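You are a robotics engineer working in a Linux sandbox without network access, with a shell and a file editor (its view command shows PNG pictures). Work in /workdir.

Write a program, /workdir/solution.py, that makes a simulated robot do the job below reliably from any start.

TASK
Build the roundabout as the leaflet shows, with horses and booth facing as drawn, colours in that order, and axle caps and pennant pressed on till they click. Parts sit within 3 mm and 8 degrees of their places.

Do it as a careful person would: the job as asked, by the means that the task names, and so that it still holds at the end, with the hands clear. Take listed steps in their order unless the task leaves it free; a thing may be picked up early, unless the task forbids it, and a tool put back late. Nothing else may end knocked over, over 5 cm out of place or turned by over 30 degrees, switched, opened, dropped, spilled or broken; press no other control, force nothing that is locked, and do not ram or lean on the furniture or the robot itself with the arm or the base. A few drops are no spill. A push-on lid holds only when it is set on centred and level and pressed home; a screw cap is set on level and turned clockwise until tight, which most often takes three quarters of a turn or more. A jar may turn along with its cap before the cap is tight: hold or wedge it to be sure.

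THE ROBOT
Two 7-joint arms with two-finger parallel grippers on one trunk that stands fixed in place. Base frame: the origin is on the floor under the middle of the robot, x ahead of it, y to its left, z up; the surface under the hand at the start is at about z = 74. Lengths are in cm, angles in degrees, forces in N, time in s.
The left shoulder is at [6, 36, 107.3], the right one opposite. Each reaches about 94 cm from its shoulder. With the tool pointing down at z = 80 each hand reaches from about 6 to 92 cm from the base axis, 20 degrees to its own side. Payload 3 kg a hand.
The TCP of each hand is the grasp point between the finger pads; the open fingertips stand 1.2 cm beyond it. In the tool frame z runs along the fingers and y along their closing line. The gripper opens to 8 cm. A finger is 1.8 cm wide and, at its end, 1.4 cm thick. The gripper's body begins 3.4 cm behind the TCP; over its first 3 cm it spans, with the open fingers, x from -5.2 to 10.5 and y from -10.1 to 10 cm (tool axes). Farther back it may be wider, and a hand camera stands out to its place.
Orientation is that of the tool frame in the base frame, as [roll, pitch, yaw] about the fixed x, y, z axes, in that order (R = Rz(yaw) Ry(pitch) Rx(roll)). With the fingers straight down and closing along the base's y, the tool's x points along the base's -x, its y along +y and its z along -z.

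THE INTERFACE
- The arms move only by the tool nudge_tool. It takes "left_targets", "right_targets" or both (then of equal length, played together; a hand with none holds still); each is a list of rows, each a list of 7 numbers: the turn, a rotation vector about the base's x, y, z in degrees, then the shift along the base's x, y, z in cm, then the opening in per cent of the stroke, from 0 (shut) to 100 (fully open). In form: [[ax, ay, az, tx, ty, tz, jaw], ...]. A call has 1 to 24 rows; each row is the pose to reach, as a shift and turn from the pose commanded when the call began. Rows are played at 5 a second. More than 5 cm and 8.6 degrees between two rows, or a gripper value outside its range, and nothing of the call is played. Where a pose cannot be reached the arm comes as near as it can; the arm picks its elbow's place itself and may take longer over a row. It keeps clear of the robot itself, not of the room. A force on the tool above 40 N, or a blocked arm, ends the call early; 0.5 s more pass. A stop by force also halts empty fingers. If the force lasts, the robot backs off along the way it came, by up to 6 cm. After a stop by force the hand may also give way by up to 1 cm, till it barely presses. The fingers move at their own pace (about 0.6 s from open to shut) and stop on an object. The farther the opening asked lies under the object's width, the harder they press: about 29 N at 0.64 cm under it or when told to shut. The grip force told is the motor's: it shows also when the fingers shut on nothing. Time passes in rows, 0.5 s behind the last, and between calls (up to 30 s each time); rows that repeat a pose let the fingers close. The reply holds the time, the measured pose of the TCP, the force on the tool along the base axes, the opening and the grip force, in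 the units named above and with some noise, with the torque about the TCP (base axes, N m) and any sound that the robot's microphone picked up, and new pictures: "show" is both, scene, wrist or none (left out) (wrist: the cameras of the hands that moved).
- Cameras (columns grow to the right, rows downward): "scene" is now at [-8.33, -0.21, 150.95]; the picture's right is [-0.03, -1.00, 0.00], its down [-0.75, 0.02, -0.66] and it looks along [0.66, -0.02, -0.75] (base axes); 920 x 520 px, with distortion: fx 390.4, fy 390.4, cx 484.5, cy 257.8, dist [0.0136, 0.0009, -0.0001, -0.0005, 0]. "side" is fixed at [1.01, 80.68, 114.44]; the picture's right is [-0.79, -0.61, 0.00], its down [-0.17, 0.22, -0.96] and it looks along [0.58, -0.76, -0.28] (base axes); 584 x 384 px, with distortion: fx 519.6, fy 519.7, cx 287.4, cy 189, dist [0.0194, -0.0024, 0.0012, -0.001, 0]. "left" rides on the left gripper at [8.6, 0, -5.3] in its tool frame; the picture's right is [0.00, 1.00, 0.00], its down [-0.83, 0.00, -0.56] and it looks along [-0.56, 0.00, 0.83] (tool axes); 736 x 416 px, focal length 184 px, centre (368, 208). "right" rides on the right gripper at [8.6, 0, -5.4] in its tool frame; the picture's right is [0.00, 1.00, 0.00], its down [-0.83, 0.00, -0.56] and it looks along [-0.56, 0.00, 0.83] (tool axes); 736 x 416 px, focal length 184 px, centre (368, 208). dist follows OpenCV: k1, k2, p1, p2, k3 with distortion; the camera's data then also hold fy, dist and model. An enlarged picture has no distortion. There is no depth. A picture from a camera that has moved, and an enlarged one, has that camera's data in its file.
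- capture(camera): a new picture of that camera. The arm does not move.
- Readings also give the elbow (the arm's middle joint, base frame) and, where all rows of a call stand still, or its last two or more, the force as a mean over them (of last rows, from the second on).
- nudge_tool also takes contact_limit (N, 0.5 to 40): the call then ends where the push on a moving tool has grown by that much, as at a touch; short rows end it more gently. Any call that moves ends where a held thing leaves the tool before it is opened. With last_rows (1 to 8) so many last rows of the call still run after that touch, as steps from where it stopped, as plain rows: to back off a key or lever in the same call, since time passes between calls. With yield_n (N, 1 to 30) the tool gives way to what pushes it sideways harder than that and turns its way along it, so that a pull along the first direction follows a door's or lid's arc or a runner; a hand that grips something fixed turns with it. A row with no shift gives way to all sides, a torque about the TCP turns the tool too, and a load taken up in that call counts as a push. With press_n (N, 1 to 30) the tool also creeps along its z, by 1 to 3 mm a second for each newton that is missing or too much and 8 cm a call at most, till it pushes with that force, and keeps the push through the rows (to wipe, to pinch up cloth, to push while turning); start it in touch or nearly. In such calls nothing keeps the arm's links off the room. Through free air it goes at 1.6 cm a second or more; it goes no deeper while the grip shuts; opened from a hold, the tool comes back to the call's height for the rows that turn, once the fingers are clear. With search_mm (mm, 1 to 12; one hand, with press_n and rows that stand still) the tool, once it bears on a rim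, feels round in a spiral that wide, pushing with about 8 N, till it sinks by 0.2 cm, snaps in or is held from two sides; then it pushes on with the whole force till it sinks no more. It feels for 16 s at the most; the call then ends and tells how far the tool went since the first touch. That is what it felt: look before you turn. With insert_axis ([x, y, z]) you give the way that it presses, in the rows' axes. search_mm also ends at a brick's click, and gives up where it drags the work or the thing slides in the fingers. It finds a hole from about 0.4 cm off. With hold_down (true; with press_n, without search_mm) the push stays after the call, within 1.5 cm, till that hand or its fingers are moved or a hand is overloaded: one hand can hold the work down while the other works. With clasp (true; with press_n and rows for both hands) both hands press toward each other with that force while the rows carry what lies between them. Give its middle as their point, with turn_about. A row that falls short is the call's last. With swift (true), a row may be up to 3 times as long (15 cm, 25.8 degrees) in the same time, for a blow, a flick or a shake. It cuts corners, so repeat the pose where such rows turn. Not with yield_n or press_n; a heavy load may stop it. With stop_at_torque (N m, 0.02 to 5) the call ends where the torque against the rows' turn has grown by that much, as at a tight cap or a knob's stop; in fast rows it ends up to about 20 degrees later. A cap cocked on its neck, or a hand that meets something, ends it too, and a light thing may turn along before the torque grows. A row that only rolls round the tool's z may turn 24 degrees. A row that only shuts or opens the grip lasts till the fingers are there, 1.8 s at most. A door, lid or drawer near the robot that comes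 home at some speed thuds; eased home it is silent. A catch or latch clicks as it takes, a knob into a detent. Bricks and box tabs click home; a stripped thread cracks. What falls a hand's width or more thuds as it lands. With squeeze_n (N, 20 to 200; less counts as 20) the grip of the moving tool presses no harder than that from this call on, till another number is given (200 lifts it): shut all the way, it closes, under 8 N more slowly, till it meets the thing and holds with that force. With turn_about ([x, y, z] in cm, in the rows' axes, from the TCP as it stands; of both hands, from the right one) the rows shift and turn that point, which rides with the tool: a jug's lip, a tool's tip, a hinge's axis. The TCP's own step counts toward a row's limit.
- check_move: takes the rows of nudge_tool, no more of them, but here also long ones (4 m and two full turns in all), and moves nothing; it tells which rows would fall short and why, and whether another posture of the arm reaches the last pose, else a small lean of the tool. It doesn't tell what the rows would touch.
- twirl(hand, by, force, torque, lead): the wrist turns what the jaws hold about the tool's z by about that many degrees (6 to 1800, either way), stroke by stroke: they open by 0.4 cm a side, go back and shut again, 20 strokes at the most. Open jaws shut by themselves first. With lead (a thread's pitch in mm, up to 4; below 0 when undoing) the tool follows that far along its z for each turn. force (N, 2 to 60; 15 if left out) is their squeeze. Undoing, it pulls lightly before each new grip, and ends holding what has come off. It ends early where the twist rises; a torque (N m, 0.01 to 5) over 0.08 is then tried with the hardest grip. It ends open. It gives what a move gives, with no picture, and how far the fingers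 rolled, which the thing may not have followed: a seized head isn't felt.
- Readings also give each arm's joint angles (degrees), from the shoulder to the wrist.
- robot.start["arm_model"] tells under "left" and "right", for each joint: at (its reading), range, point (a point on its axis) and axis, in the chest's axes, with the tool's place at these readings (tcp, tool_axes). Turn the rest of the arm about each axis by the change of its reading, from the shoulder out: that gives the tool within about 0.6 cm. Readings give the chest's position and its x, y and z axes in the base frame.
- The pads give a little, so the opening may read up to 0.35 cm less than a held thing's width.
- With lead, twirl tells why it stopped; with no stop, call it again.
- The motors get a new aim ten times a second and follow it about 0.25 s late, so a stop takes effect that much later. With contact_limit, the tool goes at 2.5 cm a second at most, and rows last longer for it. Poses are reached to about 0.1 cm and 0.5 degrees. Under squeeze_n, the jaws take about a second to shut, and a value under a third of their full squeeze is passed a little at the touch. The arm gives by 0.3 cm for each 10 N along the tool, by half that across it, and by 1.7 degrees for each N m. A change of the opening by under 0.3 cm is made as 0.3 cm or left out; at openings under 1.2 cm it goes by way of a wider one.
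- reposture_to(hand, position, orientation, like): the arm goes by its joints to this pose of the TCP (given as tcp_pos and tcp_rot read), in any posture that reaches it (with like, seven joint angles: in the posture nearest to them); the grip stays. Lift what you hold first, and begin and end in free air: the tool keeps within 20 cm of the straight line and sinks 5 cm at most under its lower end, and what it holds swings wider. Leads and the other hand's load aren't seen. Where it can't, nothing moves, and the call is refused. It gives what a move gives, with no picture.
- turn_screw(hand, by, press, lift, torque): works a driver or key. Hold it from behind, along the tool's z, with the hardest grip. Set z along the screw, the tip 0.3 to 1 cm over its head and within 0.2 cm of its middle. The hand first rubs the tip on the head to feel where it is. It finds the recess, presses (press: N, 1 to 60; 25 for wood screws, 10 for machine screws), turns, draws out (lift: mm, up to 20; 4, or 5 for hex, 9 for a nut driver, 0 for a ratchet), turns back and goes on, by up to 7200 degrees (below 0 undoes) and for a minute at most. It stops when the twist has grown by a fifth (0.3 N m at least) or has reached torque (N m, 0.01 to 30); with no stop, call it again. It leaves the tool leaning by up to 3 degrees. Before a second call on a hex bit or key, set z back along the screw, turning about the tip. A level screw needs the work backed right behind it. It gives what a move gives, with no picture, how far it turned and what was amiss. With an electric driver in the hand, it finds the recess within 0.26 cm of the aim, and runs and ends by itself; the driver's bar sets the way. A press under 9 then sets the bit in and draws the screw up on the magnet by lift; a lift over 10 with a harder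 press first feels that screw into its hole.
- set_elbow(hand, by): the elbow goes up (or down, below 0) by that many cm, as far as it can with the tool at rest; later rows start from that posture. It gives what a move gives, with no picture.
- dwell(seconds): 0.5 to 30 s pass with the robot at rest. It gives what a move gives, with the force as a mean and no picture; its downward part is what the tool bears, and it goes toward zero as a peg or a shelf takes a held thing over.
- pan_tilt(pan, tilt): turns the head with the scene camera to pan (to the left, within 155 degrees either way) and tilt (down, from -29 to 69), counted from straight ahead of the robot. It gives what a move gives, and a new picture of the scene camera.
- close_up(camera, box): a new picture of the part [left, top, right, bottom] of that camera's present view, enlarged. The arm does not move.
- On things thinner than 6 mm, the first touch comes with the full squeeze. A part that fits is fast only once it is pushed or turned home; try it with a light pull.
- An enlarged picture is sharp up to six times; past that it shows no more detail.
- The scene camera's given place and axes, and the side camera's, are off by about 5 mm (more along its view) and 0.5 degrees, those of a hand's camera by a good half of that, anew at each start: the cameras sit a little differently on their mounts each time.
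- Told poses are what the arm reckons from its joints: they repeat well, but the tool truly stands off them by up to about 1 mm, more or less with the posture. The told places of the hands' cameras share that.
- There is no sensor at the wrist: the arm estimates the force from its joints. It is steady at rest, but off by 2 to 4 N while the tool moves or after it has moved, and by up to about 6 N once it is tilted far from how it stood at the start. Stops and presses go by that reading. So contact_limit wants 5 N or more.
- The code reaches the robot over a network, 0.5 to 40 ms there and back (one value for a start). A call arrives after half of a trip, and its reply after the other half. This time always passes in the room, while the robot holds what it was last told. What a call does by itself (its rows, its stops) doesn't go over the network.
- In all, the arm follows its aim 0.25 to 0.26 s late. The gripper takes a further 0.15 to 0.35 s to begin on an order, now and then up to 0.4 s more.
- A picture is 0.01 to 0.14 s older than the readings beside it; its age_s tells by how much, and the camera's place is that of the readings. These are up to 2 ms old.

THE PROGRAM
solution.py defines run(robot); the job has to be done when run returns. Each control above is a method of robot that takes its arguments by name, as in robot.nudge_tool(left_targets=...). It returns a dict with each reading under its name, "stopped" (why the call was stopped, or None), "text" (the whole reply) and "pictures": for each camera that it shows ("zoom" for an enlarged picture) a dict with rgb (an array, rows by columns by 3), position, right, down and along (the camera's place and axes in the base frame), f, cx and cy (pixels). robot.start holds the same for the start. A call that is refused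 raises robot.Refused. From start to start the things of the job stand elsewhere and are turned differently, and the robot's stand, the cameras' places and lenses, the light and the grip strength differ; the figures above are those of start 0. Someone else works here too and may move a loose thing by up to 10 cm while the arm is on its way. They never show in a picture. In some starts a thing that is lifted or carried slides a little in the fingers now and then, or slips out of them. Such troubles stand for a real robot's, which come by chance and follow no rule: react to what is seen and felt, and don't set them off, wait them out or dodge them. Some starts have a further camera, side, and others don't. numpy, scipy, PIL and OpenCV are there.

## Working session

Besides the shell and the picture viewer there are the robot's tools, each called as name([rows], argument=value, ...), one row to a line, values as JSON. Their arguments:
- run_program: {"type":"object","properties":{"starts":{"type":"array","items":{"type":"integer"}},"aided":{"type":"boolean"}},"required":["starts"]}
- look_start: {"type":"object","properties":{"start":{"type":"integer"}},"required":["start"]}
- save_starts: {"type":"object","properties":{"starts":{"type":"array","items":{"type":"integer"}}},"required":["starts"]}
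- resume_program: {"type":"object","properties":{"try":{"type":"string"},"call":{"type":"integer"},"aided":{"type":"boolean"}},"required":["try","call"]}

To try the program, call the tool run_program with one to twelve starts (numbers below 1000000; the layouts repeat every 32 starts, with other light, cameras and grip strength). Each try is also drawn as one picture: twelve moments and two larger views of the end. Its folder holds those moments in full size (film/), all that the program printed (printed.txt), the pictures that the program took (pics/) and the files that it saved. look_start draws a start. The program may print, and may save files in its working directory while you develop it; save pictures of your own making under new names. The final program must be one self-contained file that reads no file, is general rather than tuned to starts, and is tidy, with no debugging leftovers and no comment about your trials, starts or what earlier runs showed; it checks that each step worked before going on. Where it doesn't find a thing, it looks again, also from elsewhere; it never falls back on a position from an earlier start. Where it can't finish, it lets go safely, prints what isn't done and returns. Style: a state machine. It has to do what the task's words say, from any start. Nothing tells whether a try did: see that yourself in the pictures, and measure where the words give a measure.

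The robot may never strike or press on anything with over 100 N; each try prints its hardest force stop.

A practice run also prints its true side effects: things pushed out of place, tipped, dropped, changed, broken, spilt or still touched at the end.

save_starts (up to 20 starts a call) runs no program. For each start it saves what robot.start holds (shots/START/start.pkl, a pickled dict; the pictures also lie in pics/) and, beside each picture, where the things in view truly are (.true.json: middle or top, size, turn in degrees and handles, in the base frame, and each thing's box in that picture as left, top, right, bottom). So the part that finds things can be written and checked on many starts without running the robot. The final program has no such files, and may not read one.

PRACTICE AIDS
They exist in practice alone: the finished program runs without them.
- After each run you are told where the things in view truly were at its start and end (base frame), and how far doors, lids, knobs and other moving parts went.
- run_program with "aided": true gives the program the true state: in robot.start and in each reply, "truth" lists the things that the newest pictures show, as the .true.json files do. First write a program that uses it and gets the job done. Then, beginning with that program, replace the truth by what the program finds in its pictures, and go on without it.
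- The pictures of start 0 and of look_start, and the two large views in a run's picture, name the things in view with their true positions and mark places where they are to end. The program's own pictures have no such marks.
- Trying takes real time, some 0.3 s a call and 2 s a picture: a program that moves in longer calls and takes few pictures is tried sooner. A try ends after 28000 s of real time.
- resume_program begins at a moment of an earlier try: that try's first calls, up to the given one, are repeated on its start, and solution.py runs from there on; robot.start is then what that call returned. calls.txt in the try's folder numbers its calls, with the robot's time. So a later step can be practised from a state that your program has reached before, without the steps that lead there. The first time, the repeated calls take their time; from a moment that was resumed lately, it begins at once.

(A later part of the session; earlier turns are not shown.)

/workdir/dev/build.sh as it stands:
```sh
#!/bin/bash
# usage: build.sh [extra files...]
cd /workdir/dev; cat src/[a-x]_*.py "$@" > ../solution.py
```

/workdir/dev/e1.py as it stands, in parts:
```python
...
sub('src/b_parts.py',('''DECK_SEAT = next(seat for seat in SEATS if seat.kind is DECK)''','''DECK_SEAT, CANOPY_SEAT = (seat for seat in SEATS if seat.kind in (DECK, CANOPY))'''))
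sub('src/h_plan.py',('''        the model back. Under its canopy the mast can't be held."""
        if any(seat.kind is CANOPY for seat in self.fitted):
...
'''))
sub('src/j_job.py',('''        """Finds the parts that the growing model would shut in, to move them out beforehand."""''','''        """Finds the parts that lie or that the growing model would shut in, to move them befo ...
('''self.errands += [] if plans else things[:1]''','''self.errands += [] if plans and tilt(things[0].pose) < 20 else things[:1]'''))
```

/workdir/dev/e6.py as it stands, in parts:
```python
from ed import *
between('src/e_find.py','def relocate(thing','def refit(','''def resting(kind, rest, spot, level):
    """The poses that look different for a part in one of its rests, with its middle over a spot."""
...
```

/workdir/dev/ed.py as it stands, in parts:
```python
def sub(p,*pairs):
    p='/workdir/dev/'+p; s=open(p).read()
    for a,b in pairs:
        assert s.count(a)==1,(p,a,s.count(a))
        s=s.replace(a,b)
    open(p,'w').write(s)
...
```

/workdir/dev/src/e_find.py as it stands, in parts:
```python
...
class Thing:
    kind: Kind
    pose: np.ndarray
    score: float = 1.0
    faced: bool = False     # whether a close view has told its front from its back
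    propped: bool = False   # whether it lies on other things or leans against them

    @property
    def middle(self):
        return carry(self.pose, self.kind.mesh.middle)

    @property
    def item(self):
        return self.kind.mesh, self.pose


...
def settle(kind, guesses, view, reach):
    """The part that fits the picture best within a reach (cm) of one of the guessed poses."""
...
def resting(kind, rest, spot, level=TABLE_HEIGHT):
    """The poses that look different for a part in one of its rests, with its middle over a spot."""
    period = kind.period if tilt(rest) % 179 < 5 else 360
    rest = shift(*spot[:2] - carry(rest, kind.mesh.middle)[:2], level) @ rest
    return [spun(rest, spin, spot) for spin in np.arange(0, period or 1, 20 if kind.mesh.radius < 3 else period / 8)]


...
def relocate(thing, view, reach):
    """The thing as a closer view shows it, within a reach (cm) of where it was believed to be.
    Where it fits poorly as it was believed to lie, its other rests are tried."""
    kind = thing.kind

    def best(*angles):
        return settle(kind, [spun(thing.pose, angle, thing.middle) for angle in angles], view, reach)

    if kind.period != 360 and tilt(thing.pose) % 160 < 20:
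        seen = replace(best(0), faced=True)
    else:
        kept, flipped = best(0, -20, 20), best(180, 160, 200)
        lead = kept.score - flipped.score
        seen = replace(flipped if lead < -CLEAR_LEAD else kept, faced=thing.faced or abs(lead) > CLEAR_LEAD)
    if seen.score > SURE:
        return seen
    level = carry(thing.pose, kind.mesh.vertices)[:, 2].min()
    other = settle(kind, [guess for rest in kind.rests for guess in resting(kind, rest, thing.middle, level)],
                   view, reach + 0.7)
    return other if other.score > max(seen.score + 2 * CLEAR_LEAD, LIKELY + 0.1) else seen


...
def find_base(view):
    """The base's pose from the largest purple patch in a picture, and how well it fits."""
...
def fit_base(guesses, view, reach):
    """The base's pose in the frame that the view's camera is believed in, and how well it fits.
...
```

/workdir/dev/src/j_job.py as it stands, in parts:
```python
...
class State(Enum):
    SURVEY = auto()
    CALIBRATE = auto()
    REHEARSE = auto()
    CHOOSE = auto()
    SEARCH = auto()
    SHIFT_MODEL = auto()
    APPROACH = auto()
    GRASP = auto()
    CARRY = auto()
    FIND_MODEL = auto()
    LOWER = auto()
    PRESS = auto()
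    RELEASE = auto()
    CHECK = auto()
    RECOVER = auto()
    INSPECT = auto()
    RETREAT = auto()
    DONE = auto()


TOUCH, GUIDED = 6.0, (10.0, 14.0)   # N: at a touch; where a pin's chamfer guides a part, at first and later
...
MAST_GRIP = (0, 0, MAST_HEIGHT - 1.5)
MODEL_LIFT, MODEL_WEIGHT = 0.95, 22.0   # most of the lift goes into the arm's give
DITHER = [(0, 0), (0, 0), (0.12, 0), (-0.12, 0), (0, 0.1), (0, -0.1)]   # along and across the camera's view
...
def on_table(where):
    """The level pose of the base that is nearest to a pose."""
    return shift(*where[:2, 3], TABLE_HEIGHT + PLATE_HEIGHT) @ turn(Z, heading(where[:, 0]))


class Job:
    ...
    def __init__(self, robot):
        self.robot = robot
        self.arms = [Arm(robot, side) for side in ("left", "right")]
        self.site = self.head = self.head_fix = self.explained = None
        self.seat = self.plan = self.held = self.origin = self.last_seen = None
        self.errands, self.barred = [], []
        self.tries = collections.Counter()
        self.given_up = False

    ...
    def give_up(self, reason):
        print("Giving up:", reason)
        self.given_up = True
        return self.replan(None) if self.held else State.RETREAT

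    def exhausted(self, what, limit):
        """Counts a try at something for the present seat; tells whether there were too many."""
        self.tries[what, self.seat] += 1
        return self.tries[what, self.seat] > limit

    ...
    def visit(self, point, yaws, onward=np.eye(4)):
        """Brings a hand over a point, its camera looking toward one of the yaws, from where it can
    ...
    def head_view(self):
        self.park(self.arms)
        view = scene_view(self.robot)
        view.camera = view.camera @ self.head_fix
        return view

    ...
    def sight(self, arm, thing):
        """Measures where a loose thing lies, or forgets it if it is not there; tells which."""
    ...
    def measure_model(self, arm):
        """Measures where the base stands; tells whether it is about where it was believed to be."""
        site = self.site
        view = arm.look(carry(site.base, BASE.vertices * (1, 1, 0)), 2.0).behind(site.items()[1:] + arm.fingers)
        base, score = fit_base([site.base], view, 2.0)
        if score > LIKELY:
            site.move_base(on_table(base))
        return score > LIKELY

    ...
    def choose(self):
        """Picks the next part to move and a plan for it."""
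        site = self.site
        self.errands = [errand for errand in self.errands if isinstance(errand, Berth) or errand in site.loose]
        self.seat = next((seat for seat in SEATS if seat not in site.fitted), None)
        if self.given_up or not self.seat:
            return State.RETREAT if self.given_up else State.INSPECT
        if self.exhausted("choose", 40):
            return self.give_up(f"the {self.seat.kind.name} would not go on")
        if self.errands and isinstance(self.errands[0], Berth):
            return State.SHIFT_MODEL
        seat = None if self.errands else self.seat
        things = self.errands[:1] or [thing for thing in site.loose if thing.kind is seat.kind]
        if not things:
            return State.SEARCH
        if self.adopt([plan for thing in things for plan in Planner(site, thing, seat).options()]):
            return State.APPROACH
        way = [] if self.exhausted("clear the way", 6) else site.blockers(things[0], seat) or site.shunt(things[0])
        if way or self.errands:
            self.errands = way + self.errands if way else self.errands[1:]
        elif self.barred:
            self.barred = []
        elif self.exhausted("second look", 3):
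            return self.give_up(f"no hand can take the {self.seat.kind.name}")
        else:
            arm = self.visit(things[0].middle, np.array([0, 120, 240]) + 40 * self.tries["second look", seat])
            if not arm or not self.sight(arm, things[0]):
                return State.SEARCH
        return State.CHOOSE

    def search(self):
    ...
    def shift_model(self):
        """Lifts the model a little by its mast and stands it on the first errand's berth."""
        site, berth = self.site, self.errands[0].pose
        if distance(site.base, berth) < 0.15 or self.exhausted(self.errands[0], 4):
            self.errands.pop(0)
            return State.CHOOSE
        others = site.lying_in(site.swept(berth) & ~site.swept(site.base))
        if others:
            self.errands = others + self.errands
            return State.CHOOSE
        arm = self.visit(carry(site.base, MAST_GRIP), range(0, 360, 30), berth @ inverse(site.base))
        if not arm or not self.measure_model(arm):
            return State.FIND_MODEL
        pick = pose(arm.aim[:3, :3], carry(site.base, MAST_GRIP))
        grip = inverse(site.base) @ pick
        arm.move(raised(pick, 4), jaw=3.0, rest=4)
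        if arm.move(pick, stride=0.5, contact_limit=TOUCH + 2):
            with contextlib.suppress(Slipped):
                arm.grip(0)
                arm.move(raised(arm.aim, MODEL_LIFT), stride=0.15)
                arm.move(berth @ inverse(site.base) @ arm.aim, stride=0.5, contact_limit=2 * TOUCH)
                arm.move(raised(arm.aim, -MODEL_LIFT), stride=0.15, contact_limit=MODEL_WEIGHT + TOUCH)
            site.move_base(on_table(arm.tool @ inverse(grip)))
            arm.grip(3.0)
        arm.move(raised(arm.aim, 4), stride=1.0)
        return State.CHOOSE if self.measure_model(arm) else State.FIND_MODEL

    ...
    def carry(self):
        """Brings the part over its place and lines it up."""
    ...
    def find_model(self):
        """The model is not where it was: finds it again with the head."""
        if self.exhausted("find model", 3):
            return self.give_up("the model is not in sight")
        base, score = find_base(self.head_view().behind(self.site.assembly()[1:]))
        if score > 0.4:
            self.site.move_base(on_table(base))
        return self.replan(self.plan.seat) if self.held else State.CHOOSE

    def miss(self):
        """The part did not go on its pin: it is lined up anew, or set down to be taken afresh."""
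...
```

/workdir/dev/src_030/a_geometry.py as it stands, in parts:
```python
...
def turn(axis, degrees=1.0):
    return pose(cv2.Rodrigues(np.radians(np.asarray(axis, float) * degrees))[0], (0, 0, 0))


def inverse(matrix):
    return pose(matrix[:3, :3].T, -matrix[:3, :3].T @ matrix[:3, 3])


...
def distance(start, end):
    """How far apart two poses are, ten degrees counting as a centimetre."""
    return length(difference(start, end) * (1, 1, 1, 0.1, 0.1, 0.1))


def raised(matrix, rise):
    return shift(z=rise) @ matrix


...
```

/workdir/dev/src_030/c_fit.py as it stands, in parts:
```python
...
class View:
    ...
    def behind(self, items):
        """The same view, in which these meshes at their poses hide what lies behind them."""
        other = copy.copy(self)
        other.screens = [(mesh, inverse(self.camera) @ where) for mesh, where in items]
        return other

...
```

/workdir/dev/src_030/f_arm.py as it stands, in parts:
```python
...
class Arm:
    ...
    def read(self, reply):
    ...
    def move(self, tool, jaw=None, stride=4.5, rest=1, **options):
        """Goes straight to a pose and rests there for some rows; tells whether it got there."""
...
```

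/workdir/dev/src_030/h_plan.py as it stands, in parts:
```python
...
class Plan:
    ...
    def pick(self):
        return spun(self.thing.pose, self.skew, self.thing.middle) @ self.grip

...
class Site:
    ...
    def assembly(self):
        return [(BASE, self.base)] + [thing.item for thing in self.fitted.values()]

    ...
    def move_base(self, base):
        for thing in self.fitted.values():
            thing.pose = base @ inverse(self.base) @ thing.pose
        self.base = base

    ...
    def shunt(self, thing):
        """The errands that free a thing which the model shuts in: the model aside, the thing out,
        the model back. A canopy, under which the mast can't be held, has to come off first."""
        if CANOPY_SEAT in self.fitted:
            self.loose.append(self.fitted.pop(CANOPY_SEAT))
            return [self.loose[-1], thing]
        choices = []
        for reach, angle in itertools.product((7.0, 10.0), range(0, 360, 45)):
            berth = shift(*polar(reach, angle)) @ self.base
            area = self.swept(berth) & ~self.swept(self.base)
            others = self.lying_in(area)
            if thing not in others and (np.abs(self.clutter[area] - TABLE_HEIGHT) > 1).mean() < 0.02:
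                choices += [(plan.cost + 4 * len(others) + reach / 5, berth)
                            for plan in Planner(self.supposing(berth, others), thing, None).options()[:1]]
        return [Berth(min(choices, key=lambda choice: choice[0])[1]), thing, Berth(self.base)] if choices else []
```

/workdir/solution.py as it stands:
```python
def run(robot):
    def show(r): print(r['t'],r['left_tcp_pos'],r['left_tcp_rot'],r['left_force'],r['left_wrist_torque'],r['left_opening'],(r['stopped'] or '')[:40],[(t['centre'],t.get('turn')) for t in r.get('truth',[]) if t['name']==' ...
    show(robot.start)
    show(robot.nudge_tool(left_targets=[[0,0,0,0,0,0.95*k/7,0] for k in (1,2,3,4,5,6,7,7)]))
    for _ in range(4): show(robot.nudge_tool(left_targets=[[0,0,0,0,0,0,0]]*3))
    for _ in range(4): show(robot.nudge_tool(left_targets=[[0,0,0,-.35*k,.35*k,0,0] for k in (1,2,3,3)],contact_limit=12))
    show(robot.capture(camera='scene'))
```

```bash
cd /workdir/dev && cp -r src src_033 && python - <<'E'
from ed import *
sub('src/j_job.py',
('''    SEARCH = auto()
''','''    SEARCH = auto()
    EXAMINE = auto()
'''),
('''MODEL_LIFT, MODEL_WEIGHT = 0.95, 22.0   # most of the lift goes into the arm's give''',
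 '''MODEL_LIFT, MODEL_WEIGHT = 1.7, 22.0    # much of the lift goes into the arm's give'''),
('''self.seat = self.plan = self.held = self.origin = self.last_seen = None''','''self.seat = self.plan = self.held = self.origin = self.last_seen = self.doubtful = None'''),
('''        base, score = fit_base([site.base], view, 2.0)
''','''        base, score = fit_base([site.base @ turn(Z, spin) for spin in (0, -7, 7, -14, 14)], view, 2.0)
'''),
('''        way = [] if self.exhausted("clear the way", 6)''','''        self.doubtful = things[0]
        if not self.tries[self.doubtful, self.seat]:
            return State.EXAMINE
        way = [] if self.exhausted("clear the way", 6)'''),
('''        elif self.exhausted("second look", 3):
            return self.give_up(f"no hand can take the {self.seat.kind.name}")
        else:
            arm = self.visit(things[0].middle, np.array([0, 120, 240]) + 40 * self.tries["second look", seat])
            if not arm or not self.sight(arm, things[0]):
                return State.SEARCH
        return State.CHOOSE
''','''        else:
            return State.EXAMINE
        return State.CHOOSE

    def examine(self):
        """Takes a close look, each time from another side, at a part for which there is no plan."""
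        thing = self.doubtful
        if self.exhausted(thing, 4):
            return self.give_up(f"no hand can take the {thing.kind.name}")
        arm = self.visit(thing.middle, np.array([0, 120, 240]) + 40 * self.tries[thing, self.seat])
        return State.CHOOSE if arm and self.sight(arm, thing) else State.SEARCH
'''),
('''        if distance(site.base, berth) < 0.15 or self.exhausted(self.errands[0], 4):''','''        if distance(site.base, berth) < 0.8 or self.exhausted(self.errands[0], 4):'''),
('''                arm.move(raised(arm.aim, MODEL_LIFT), stride=0.15)
                arm.move(berth @ inverse(site.base) @ arm.aim, stride=0.5, contact_limit=2 * TOUCH)
                arm.move(raised(arm.aim, -MODEL_LIFT), stride=0.15, contact_limit=MODEL_WEIGHT + TOUCH)
''','''                arm.move(raised(arm.aim, MODEL_LIFT), stride=0.25, rest=2)
                arm.move(raised(berth @ grip, MODEL_LIFT), stride=0.5, contact_limit=MODEL_WEIGHT)
                arm.move(raised(arm.aim, pick[2, 3] - arm.aim[2, 3]), stride=0.15, contact_limit=MODEL_WEIGHT + TOUCH)
'''),
('''        if self.exhausted("find model", 3):
            return self.give_up("the model is not in sight")
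        base, score = find_base(self.head_view().behind(self.site.assembly()[1:]))
        if score > 0.4:
            self.site.move_base(on_table(base))
''','''        base, score = find_base(self.head_view().behind(self.site.assembly()[1:]))
        if score > 0.4:
            self.site.move_base(on_table(base))
        if self.exhausted("find model", 8) or (score < 0.4 and self.exhausted("miss model", 2)):
            return self.give_up("the model is not in sight")
'''))
sub('src/h_plan.py',
('''            return [self.loose[-1], thing]
        choices = []
''','''            return [self.loose[-1], thing]
        if thing.foot > TABLE_HEIGHT + PLATE_HEIGHT / 2:
            return []
        choices = []
'''))
sub('src/e_find.py',
('''    @property
    def item(self):''','''    @property
    def foot(self):
        """The height of its lowest point."""
        return carry(self.pose, self.kind.mesh.vertices)[:, 2].min()

    @property
    def item(self):'''),
('''    level = carry(thing.pose, kind.mesh.vertices)[:, 2].min()
    other = settle(kind, [guess for rest in kind.rests for guess in resting(kind, rest, thing.middle, level)],
''','''    other = settle(kind, [guess for rest in kind.rests for guess in resting(kind, rest, thing.middle, thing.foot)],
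'''))
E
grep -l "shift_model" ../runs/0[23]*/log.txt; sed -n 275,290p src/j_job.py
```

```text
../runs/026_start10/log.txt
../runs/026_start26/log.txt
../runs/028_start10/log.txt
../runs/028_start26/log.txt
../runs/029_start19/log.txt
../runs/032_start13/log.txt
../runs/032_start2/log.txt
../runs/032_start29/log.txt
../runs/032_start7/log.txt
        """Finds a new way to a seat or a free spot for the held part; else it goes back where it lay."""
        plan = self.plan
        picks = {plan.arm: Grips.of([(plan.grip, plan.width, 0.0, 0.0)])}
        plans = Planner(self.site, plan.thing, seat).options(picks)
        if not self.adopt([replace(other, cost=other.cost + distance(plan.place, other.place) / 5) for other in plans]):
            self.plan = replace(plan, frame=None, stance=self.origin @ inverse(plan.grip))
        return State.CARRY

    # States

    def survey(self):
        """Finds the base with the head camera."""
        if self.exhausted("survey", 4):
            return self.give_up("the cameras don't find the base")
        for arm in self.arms:
            arm.move(raised(arm.tool, max(108 - arm.tool[2, 3], 0)), rest=0)
```

```bash
cd /workdir/dev && ./build.sh x_dev.py && python -c "import ast;ast.parse(open('../solution.py').read())"
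```

```text
(no output)
```

run_program(starts=[42,58,51,63,33,36,39,45], aided=true)

```text
start 42: the program ran to its end; ended at 1105 s after 683 calls; force stops 0; side effects: none; picture: runs/034_start42/film.png
truly, at the start (base frame, cm): thrust collar middle [54.2, 0.5, 74.4], turned 69.0 degrees; large gear middle [66.0, 28.4, 75.2], turned -104.0 degrees; idler gear middle [87.3, 5.4, 74.5], turned 25.0 degrees; red crank wheel middle [62.8, 8.3, 75.5], turned -177.0 degrees; pay booth middle [56.7, -6.1, 76.1], turned -175.0 degrees; roundabout deck middle [80.3, 31.4, 75.0], turned -167.0 degrees; red horse middle [62.6, -1.7, 75.9], turned 145.0 degrees; teal horse middle [86.7, -1.2, 75.9], turned 60.0 degrees; yellow horse middle [49.8, -11.0, 75.9], turned -172.0 degrees; red horse middle [82.4, -20.8, 75.9], turned 129.0 degrees; teal horse middle [65.0, -16.3, 75.9], turned 53.0 degrees; yellow horse middle [64.2, -22.8, 75.9], turned 96.0 degrees; purple striped drum middle [69.4, -25.7, 75.1], turned -43.0 degrees; red striped drum middle [52.5, -17.8, 75.1], turned -28.0 degrees; striped canopy middle [85.4, -31.4, 75.3], turned 163.0 degrees; axle cap middle [91.0, 17.1, 74.5], turned 34.0 degrees
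truly, at the end (base frame, cm): thrust collar middle [74.9, 8.1, 76.4], turned -125.0 degrees; large gear middle [74.9, 8.2, 78.0], turned -91.0 degrees; idler gear middle [74.8, 2.7, 77.3], turned 89.0 degrees; red crank wheel middle [74.8, -0.4, 78.3], turned -91.0 degrees; pay booth middle [79.2, -0.2, 78.1], turned -91.0 degrees; roundabout deck middle [74.9, 8.2, 80.2], turned 149.0 degrees; red horse middle [79.6, 8.1, 81.3], turned 89.0 degrees; teal horse middle [72.6, 4.2, 81.3], turned -32.0 degrees; yellow horse middle [77.2, 4.2, 81.3], turned 29.0 degrees; red horse middle [70.3, 8.3, 81.3], turned -91.0 degrees; teal horse middle [77.3, 12.1, 81.3], turned 149.0 degrees; yellow horse middle [72.7, 12.2, 81.3], turned -152.0 degrees; purple striped drum middle [74.9, 8.2, 82.3], turned 29.0 degrees; red striped drum middle [74.9, 8.1, 84.5], turned 89.0 degrees; striped canopy middle [74.9, 8.1, 86.9], turned -136.0 degrees; axle cap middle [74.8, -0.4, 78.5], turned -146.0 degrees
The roundabout is built.

start 58: the program ran to its end; ended at 946 s after 619 calls; force stops 0; side effects: none; picture: runs/034_start58/film.png
truly, at the start (base frame, cm): thrust collar middle [69.8, 20.0, 74.4], turned -2.0 degrees; large gear middle [56.7, 19.6, 75.2], turned 2.0 degrees; idler gear middle [54.5, 0.9, 74.5], turned 119.0 degrees; red crank wheel middle [79.7, -11.4, 75.5], turned 26.0 degrees; pay booth middle [60.2, -35.9, 76.1], turned 18.0 degrees; roundabout deck middle [77.7, 31.5, 75.0], turned -19.0 degrees; red horse middle [84.6, 6.8, 75.9], turned 101.0 degrees; teal horse middle [78.2, -34.5, 75.9], turned 130.0 degrees; yellow horse middle [48.3, -3.6, 75.9], turned -96.0 degrees; red horse middle [79.4, -6.5, 75.9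], turned 3.0 degrees; teal horse middle [48.5, 7.2, 75.9], turned 19.0 degrees; yellow horse middle [56.7, -14.8, 75.9], turned -112.0 degrees; purple striped drum middle [55.1, -28.7, 75.1], turned 145.0 degrees; red striped drum middle [86.0, -13.8, 75.1], turned 179.0 degrees; striped canopy middle [72.6, -23.7, 75.3], turned -113.0 degrees; axle cap middle [56.8, 6.9, 74.5], turned -154.0 degrees
truly, at the end (base frame, cm): thrust collar middle [69.7, 8.0, 76.4], turned 178.0 degrees; large gear middle [69.7, 8.0, 78.0], turned 150.0 degrees; idler gear middle [69.7, 2.5, 77.3], turned 90.0 degrees; red crank wheel middle [69.7, -0.6, 78.3], turned -90.0 degrees; pay booth middle [74.1, -0.3, 78.1], turned -90.0 degrees; roundabout deck middle [69.7, 8.0, 80.2], turned 150.0 degrees; red horse middle [74.3, 8.1, 81.3], turned 90.0 degrees; teal horse middle [72.0, 12.0, 81.3], turned 150.0 degrees; yellow horse middle [72.1, 4.1, 81.3], turned 30.0 degrees; red horse middle [65.1, 8.0, 81.3], turned -91.0 degrees; teal horse middle [67.5, 4.0, 81.3], turned -30.0 degrees; yellow horse middle [67.4, 12.0, 81.3], turned -150.0 degrees; purple striped drum middle [69.7, 8.0, 82.3], turned 150.0 degrees; red striped drum middle [69.7, 8.0, 84.5], turned -150.0 degrees; striped canopy middle [69.7, 8.1, 86.9], turned 0.0 degrees; axle cap middle [69.7, 2.5, 78.5], turned 161.0 degrees
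The roundabout is built.

start 51: the program ran to its end; ended at 936 s after 633 calls; force stops 0; side effects: none; picture: runs/034_start51/film.png
truly, at the start (base frame, cm): thrust collar middle [53.5, 16.6, 74.4], turned -133.0 degrees; large gear middle [48.8, 7.1, 75.2], turned 85.0 degrees; idler gear middle [60.9, 23.5, 74.5], turned 147.0 degrees; red crank wheel middle [61.0, -36.3, 75.5], turned -15.0 degrees; pay booth middle [78.1, -11.3, 76.1], turned -31.0 degrees; roundabout deck middle [73.9, 26.4, 75.0], turned 68.0 degrees; red horse middle [51.1, -0.5, 75.9], turned -34.0 degrees; teal horse middle [62.2, -11.7, 75.9], turned 158.0 degrees; yellow horse middle [64.7, -6.3, 75.9], turned 75.0 degrees; red horse middle [71.8, -7.1, 75.9], turned -90.0 degrees; teal horse middle [47.2, -10.2, 75.9], turned -82.0 degrees; yellow horse middle [63.1, -26.3, 75.9], turned -17.0 degrees; purple striped drum middle [81.1, -5.5, 75.1], turned 69.0 degrees; red striped drum middle [68.7, -13.4, 75.1], turned -18.0 degrees; striped canopy middle [77.5, -26.9, 75.3], turned -93.0 degrees; axle cap middle [77.8, 13.7, 74.5], turned 54.0 degrees
truly, at the end (base frame, cm): thrust collar middle [64.7, 8.0, 76.4], turned -133.0 degrees; large gear middle [64.7, 8.0, 78.0], turned -90.0 degrees; idler gear middle [64.7, 2.5, 77.3], turned 90.0 degrees; red crank wheel middle [64.7, -0.6, 78.3], turned -90.0 degrees; pay booth middle [69.1, -0.2, 78.1], turned -90.0 degrees; roundabout deck middle [64.7, 8.0, 80.2], turned 90.0 degrees; red horse middle [60.0, 8.0, 81.3], turned -90.0 degrees; teal horse middle [62.4, 4.0, 81.3], turned -30.0 degrees; yellow horse middle [67.0, 4.1, 81.3], turned 30.0 degrees; red horse middle [69.3, 8.1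, 81.3], turned 89.0 degrees; teal horse middle [66.9, 12.0, 81.3], turned 150.0 degrees; yellow horse middle [62.4, 12.0, 81.3], turned -150.0 degrees; purple striped drum middle [64.7, 8.1, 82.3], turned 90.0 degrees; red striped drum middle [64.7, 8.0, 84.5], turned -150.0 degrees; striped canopy middle [64.7, 8.0, 86.9], turned 45.0 degrees; axle cap middle [64.7, 2.5, 78.5], turned -81.0 degrees
The red horse slipped out of the fingers.
The canopy slipped out of the fingers.
The roundabout is built.

start 63: the program ran to its end; ended at 897 s after 605 calls; force stops 0; side effects: none; picture: runs/034_start63/film.png
truly, at the start (base frame, cm): thrust collar middle [76.8, 33.0, 74.4], turned -160.0 degrees; large gear middle [40.3, 18.8, 75.2], turned -38.0 degrees; idler gear middle [73.8, -25.4, 74.5], turned -108.0 degrees; red crank wheel middle [50.9, 17.7, 75.5], turned 66.0 degrees; pay booth middle [60.1, -7.9, 76.1], turned -104.0 degrees; roundabout deck middle [66.0, 28.9, 75.0], turned 85.0 degrees; red horse middle [78.2, 19.7, 75.9], turned -132.0 degrees; teal horse middle [71.3, -9.4, 75.9], turned -115.0 degrees; yellow horse middle [81.6, -31.9, 75.9], turned -58.0 degrees; red horse middle [62.1, -14.0, 75.9], turned 38.0 degrees; teal horse middle [42.1, 3.9, 75.9], turned -54.0 degrees; yellow horse middle [55.4, -5.5, 75.9], turned -53.0 degrees; purple striped drum middle [77.2, 6.9, 75.1], turned -157.0 degrees; red striped drum middle [56.7, -13.2, 75.1], turned 82.0 degrees; striped canopy middle [67.2, -38.8, 75.3], turned -133.0 degrees; axle cap middle [49.2, -0.8, 74.5], turned -34.0 degrees
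truly, at the end (base frame, cm): thrust collar middle [64.7, 8.0, 76.4], turned 140.0 degrees; large gear middle [64.7, 8.0, 78.0], turned -30.0 degrees; idler gear middle [64.7, 2.5, 77.3], turned 0.0 degrees; red crank wheel middle [64.7, -0.6, 78.3], turned -90.0 degrees; pay booth middle [69.1, -0.3, 78.1], turned -90.0 degrees; roundabout deck middle [64.7, 8.1, 80.2], turned 29.0 degrees; red horse middle [69.3, 8.1, 81.3], turned 89.0 degrees; teal horse middle [62.3, 4.1, 81.3], turned -31.0 degrees; yellow horse middle [66.9, 4.1, 81.3], turned 29.0 degrees; red horse middle [60.1, 8.1, 81.3], turned -91.0 degrees; teal horse middle [67.0, 12.0, 81.3], turned 149.0 degrees; yellow horse middle [62.4, 12.1, 81.3], turned -151.0 degrees; purple striped drum middle [64.7, 8.0, 82.3], turned 150.0 degrees; red striped drum middle [64.7, 8.0, 84.5], turned 90.0 degrees; striped canopy middle [64.7, 8.0, 86.9], turned -90.0 degrees; axle cap middle [64.7, 2.5, 78.5], turned 161.0 degrees
The deck slipped out of the fingers.
The yellow horse slipped out of the fingers.
The roundabout is built.

start 33: the program ran to its end; ended at 875 s after 583 calls; force stops 0; side effects: none; picture: runs/034_start33/film.png
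truly, at the start (base frame, cm): thrust collar middle [49.9, 0.3, 74.4], turned -109.0 degrees; large gear middle [44.9, 26.5, 75.2], turned -1.0 degrees; idler gear middle [69.3, -35.3, 74.5], turned -159.0 degrees; red crank wheel middle [53.5, -7.1, 75.5], turned -95.0 degrees; pay booth middle [77.5, -20.4, 76.1], turned 174.0 degrees; roundabout deck middle [73.9, 28.9, 75.0], turned 104.0 degrees; red horse middle [68.8, -19.0, 75.9], turned 111.0 degrees; teal horse middle [47.3, 11.1, 75.9], turned -134.0 degrees; yellow horse middle [55.3, -0.5, 75.9], turned 94.0 degrees; red horse middle [48.2, -19.5, 75.9], turned 164.0 degrees; teal horse middle [53.9, -23.0, 75.9], turned 71.0 degrees; yellow horse middle [79.5, 12.0, 75.9], turned -126.0 degrees; purple striped drum middle [59.1, -28.1, 75.1], turned 56.0 degrees; red striped drum middle [46.7, -8.4, 75.1], turned 64.0 degrees; striped canopy middle [91.7, -29.5, 75.3], turned 70.0 degrees; axle cap middle [59.2, 22.0, 74.5], turned 103.0 degrees
truly, at the end (base frame, cm): thrust collar middle [64.7, 8.0, 76.4], turned -108.0 degrees; large gear middle [64.7, 8.0, 78.0], turned 150.0 degrees; idler gear middle [64.7, 2.5, 77.3], turned -180.0 degrees; red crank wheel middle [64.7, -0.6, 78.3], turned -90.0 degrees; pay booth middle [69.1, -0.3, 78.1], turned -90.0 degrees; roundabout deck middle [64.7, 8.0, 80.2], turned 150.0 degrees; red horse middle [60.1, 8.0, 81.3], turned -90.0 degrees; teal horse middle [62.5, 4.0, 81.3], turned -30.0 degrees; yellow horse middle [67.1, 4.0, 81.3], turned 30.0 degrees; red horse middle [69.3, 8.0, 81.3], turned 90.0 degrees; teal horse middle [67.0, 12.0, 81.3], turned 150.0 degrees; yellow horse middle [62.4, 11.9, 81.3], turned -150.0 degrees; purple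 striped drum middle [64.7, 8.0, 82.3], turned -90.0 degrees; red striped drum middle [64.7, 8.0, 84.5], turned -30.0 degrees; striped canopy middle [64.7, 8.0, 86.9], turned 0.0 degrees; axle cap middle [64.7, 2.5, 78.5], turned -46.0 degrees
The roundabout is built.

start 36: the program ran to its end; ended at 966 s after 650 calls; force stops 0; side effects: none; picture: runs/034_start36/film.png
truly, at the start (base frame, cm): thrust collar middle [47.2, 17.6, 74.4], turned -161.0 degrees; large gear middle [53.2, 28.2, 75.2], turned 19.0 degrees; idler gear middle [74.9, -19.7, 74.5], turned 169.0 degrees; red crank wheel middle [51.6, -14.4, 75.5], turned -128.0 degrees; pay booth middle [57.4, -14.2, 76.1], turned 83.0 degrees; roundabout deck middle [74.2, 30.5, 75.0], turned -70.0 degrees; red horse middle [51.5, -8.5, 75.9], turned -158.0 degrees; teal horse middle [74.2, -4.1, 75.9], turned 155.0 degrees; yellow horse middle [79.6, 1.8, 75.9], turned 82.0 degrees; red horse middle [52.9, 10.1, 75.9], turned 125.0 degrees; teal horse middle [46.5, 0.4, 75.9], turned -149.0 degrees; yellow horse middle [74.6, 1.4, 75.9], turned 1.0 degrees; purple striped drum middle [66.9, -14.4, 75.1], turned 73.0 degrees; red striped drum middle [75.9, -12.0, 75.1], turned -97.0 degrees; striped canopy middle [74.2, -35.1, 75.3], turned -179.0 degrees; axle cap middle [55.1, 18.8, 74.5], turned 75.0 degrees
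truly, at the end (base frame, cm): thrust collar middle [64.7, 8.0, 76.4], turned -25.0 degrees; large gear middle [64.7, 8.1, 78.0], turned -150.0 degrees; idler gear middle [64.7, 2.5, 77.3], turned 180.0 degrees; red crank wheel middle [64.7, -0.5, 78.3], turned -90.0 degrees; pay booth middle [69.1, -0.3, 78.1], turned -91.0 degrees; roundabout deck middle [64.7, 8.0, 80.2], turned -150.0 degrees; red horse middle [69.3, 8.0, 81.3], turned 90.0 degrees; teal horse middle [62.4, 4.0, 81.3], turned -30.0 degrees; yellow horse middle [62.3, 12.0, 81.3], turned -150.0 degrees; red horse middle [60.1, 8.0, 81.3], turned -90.0 degrees; teal horse middle [66.9, 12.0, 81.3], turned 150.0 degrees; yellow horse middle [67.0, 4.0, 81.3], turned 30.0 degrees; purple striped drum middle [64.7, 8.0, 82.3], turned 30.0 degrees; red striped drum middle [64.7, 8.0, 84.5], turned 90.0 degrees; striped canopy middle [64.7, 8.0, 86.9], turned 135.0 degrees; axle cap middle [64.7, 2.5, 78.5], turned -104.0 degrees
The canopy slipped out of the fingers.
The roundabout is built.

start 39: the program ran to its end; ended at 886 s after 575 calls; force stops 0; side effects: none; picture: runs/034_start39/film.png
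truly, at the start (base frame, cm): thrust collar middle [79.2, 7.4, 74.4], turned -154.0 degrees; large gear middle [62.0, 33.0, 75.2], turned 84.0 degrees; idler gear middle [73.0, -9.9, 74.5], turned -98.0 degrees; red crank wheel middle [76.8, -16.9, 75.5], turned 86.0 degrees; pay booth middle [82.4, -18.0, 76.1], turned 75.0 degrees; roundabout deck middle [76.6, 25.4, 75.0], turned -36.0 degrees; red horse middle [57.2, 3.4, 75.9], turned -43.0 degrees; teal horse middle [82.6, -2.3, 75.9], turned 102.0 degrees; yellow horse middle [47.8, 1.6, 75.9], turned -147.0 degrees; red horse middle [44.3, -3.8, 75.9], turned 59.0 degrees; teal horse middle [57.4, -17.5, 75.9], turned -23.0 degrees; yellow horse middle [49.4, -12.1, 75.9], turned -170.0 degrees; purple striped drum middle [61.2, 18.7, 75.1], turned -70.0 degrees; red striped drum middle [90.8, -26.0, 75.1], turned 111.0 degrees; striped canopy middle [85.3, -37.5, 75.3], turned 33.0 degrees; axle cap middle [81.3, 12.3, 74.5], turned 153.0 degrees
truly, at the end (base frame, cm): thrust collar middle [69.7, 8.0, 76.4], turned 145.0 degrees; large gear middle [69.7, 8.0, 78.0], turned 30.0 degrees; idler gear middle [69.7, 2.5, 77.3], turned 90.0 degrees; red crank wheel middle [69.7, -0.6, 78.3], turned -90.0 degrees; pay booth middle [74.1, -0.3, 78.1], turned -90.0 degrees; roundabout deck middle [69.7, 8.0, 80.2], turned 88.0 degrees; red horse middle [74.3, 7.9, 81.3], turned 88.0 degrees; teal horse middle [67.3, 4.1, 81.3], turned -31.0 degrees; yellow horse middle [72.0, 4.0, 81.3], turned 27.0 degrees; red horse middle [65.2, 8.2, 81.3], turned -92.0 degrees; teal horse middle [72.1, 12.0, 81.3], turned 148.0 degrees; yellow horse middle [67.5, 12.1, 81.3], turned -152.0 degrees; purple striped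 drum middle [69.7, 8.0, 82.3], turned -90.0 degrees; red striped drum middle [69.7, 8.0, 84.5], turned 150.0 degrees; striped canopy middle [69.7, 8.0, 86.9], turned 0.0 degrees; axle cap middle [69.7, -0.6, 78.5], turned -102.0 degrees
The roundabout is built.

start 45: the program ran to its end; ended at 940 s after 610 calls; force stops 0; side effects: none; picture: runs/034_start45/film.png
truly, at the start (base frame, cm): thrust collar middle [49.2, -5.6, 74.4], turned 132.0 degrees; large gear middle [52.9, 21.7, 75.2], turned -96.0 degrees; idler gear middle [53.8, -20.7, 74.5], turned -143.0 degrees; red crank wheel middle [65.5, -15.8, 75.5], turned 135.0 degrees; pay booth middle [74.1, -21.7, 76.1], turned -173.0 degrees; roundabout deck middle [73.6, 28.1, 75.0], turned -86.0 degrees; red horse middle [54.2, 4.9, 75.9], turned -99.0 degrees; teal horse middle [90.0, -29.2, 75.9], turned 37.0 degrees; yellow horse middle [53.4, -14.0, 75.9], turned 43.0 degrees; red horse middle [62.5, 22.6, 75.9], turned 125.0 degrees; teal horse middle [79.8, 3.4, 75.9], turned -103.0 degrees; yellow horse middle [44.4, 9.3, 75.9], turned 92.0 degrees; purple striped drum middle [68.5, -7.1, 75.1], turned -157.0 degrees; red striped drum middle [74.8, 16.8, 75.1], turned 48.0 degrees; striped canopy middle [69.3, -38.0, 75.3], turned -150.0 degrees; axle cap middle [57.7, -13.8, 74.5], turned 74.0 degrees
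truly, at the end (base frame, cm): thrust collar middle [64.7, 8.0, 76.4], turned 177.0 degrees; large gear middle [64.7, 8.0, 78.0], turned -90.0 degrees; idler gear middle [64.7, 2.5, 77.3], turned 180.0 degrees; red crank wheel middle [64.7, -0.6, 78.3], turned -90.0 degrees; pay booth middle [69.1, -0.3, 78.1], turned -90.0 degrees; roundabout deck middle [64.7, 8.0, 80.2], turned -150.0 degrees; red horse middle [69.3, 8.0, 81.3], turned 90.0 degrees; teal horse middle [67.0, 11.9, 81.3], turned 150.0 degrees; yellow horse middle [62.4, 11.9, 81.3], turned -150.0 degrees; red horse middle [60.1, 7.9, 81.3], turned -91.0 degrees; teal horse middle [62.4, 4.0, 81.3], turned -31.0 degrees; yellow horse middle [67.0, 4.0, 81.3], turned 30.0 degrees; purple striped drum middle [64.7, 8.0, 82.3], turned 30.0 degrees; red striped drum middle [64.7, 8.0, 84.5], turned 29.0 degrees; striped canopy middle [64.7, 8.0, 86.9], turned 0.0 degrees; axle cap middle [64.7, -0.6, 78.5], turned -14.0 degrees
The roundabout is built.
```

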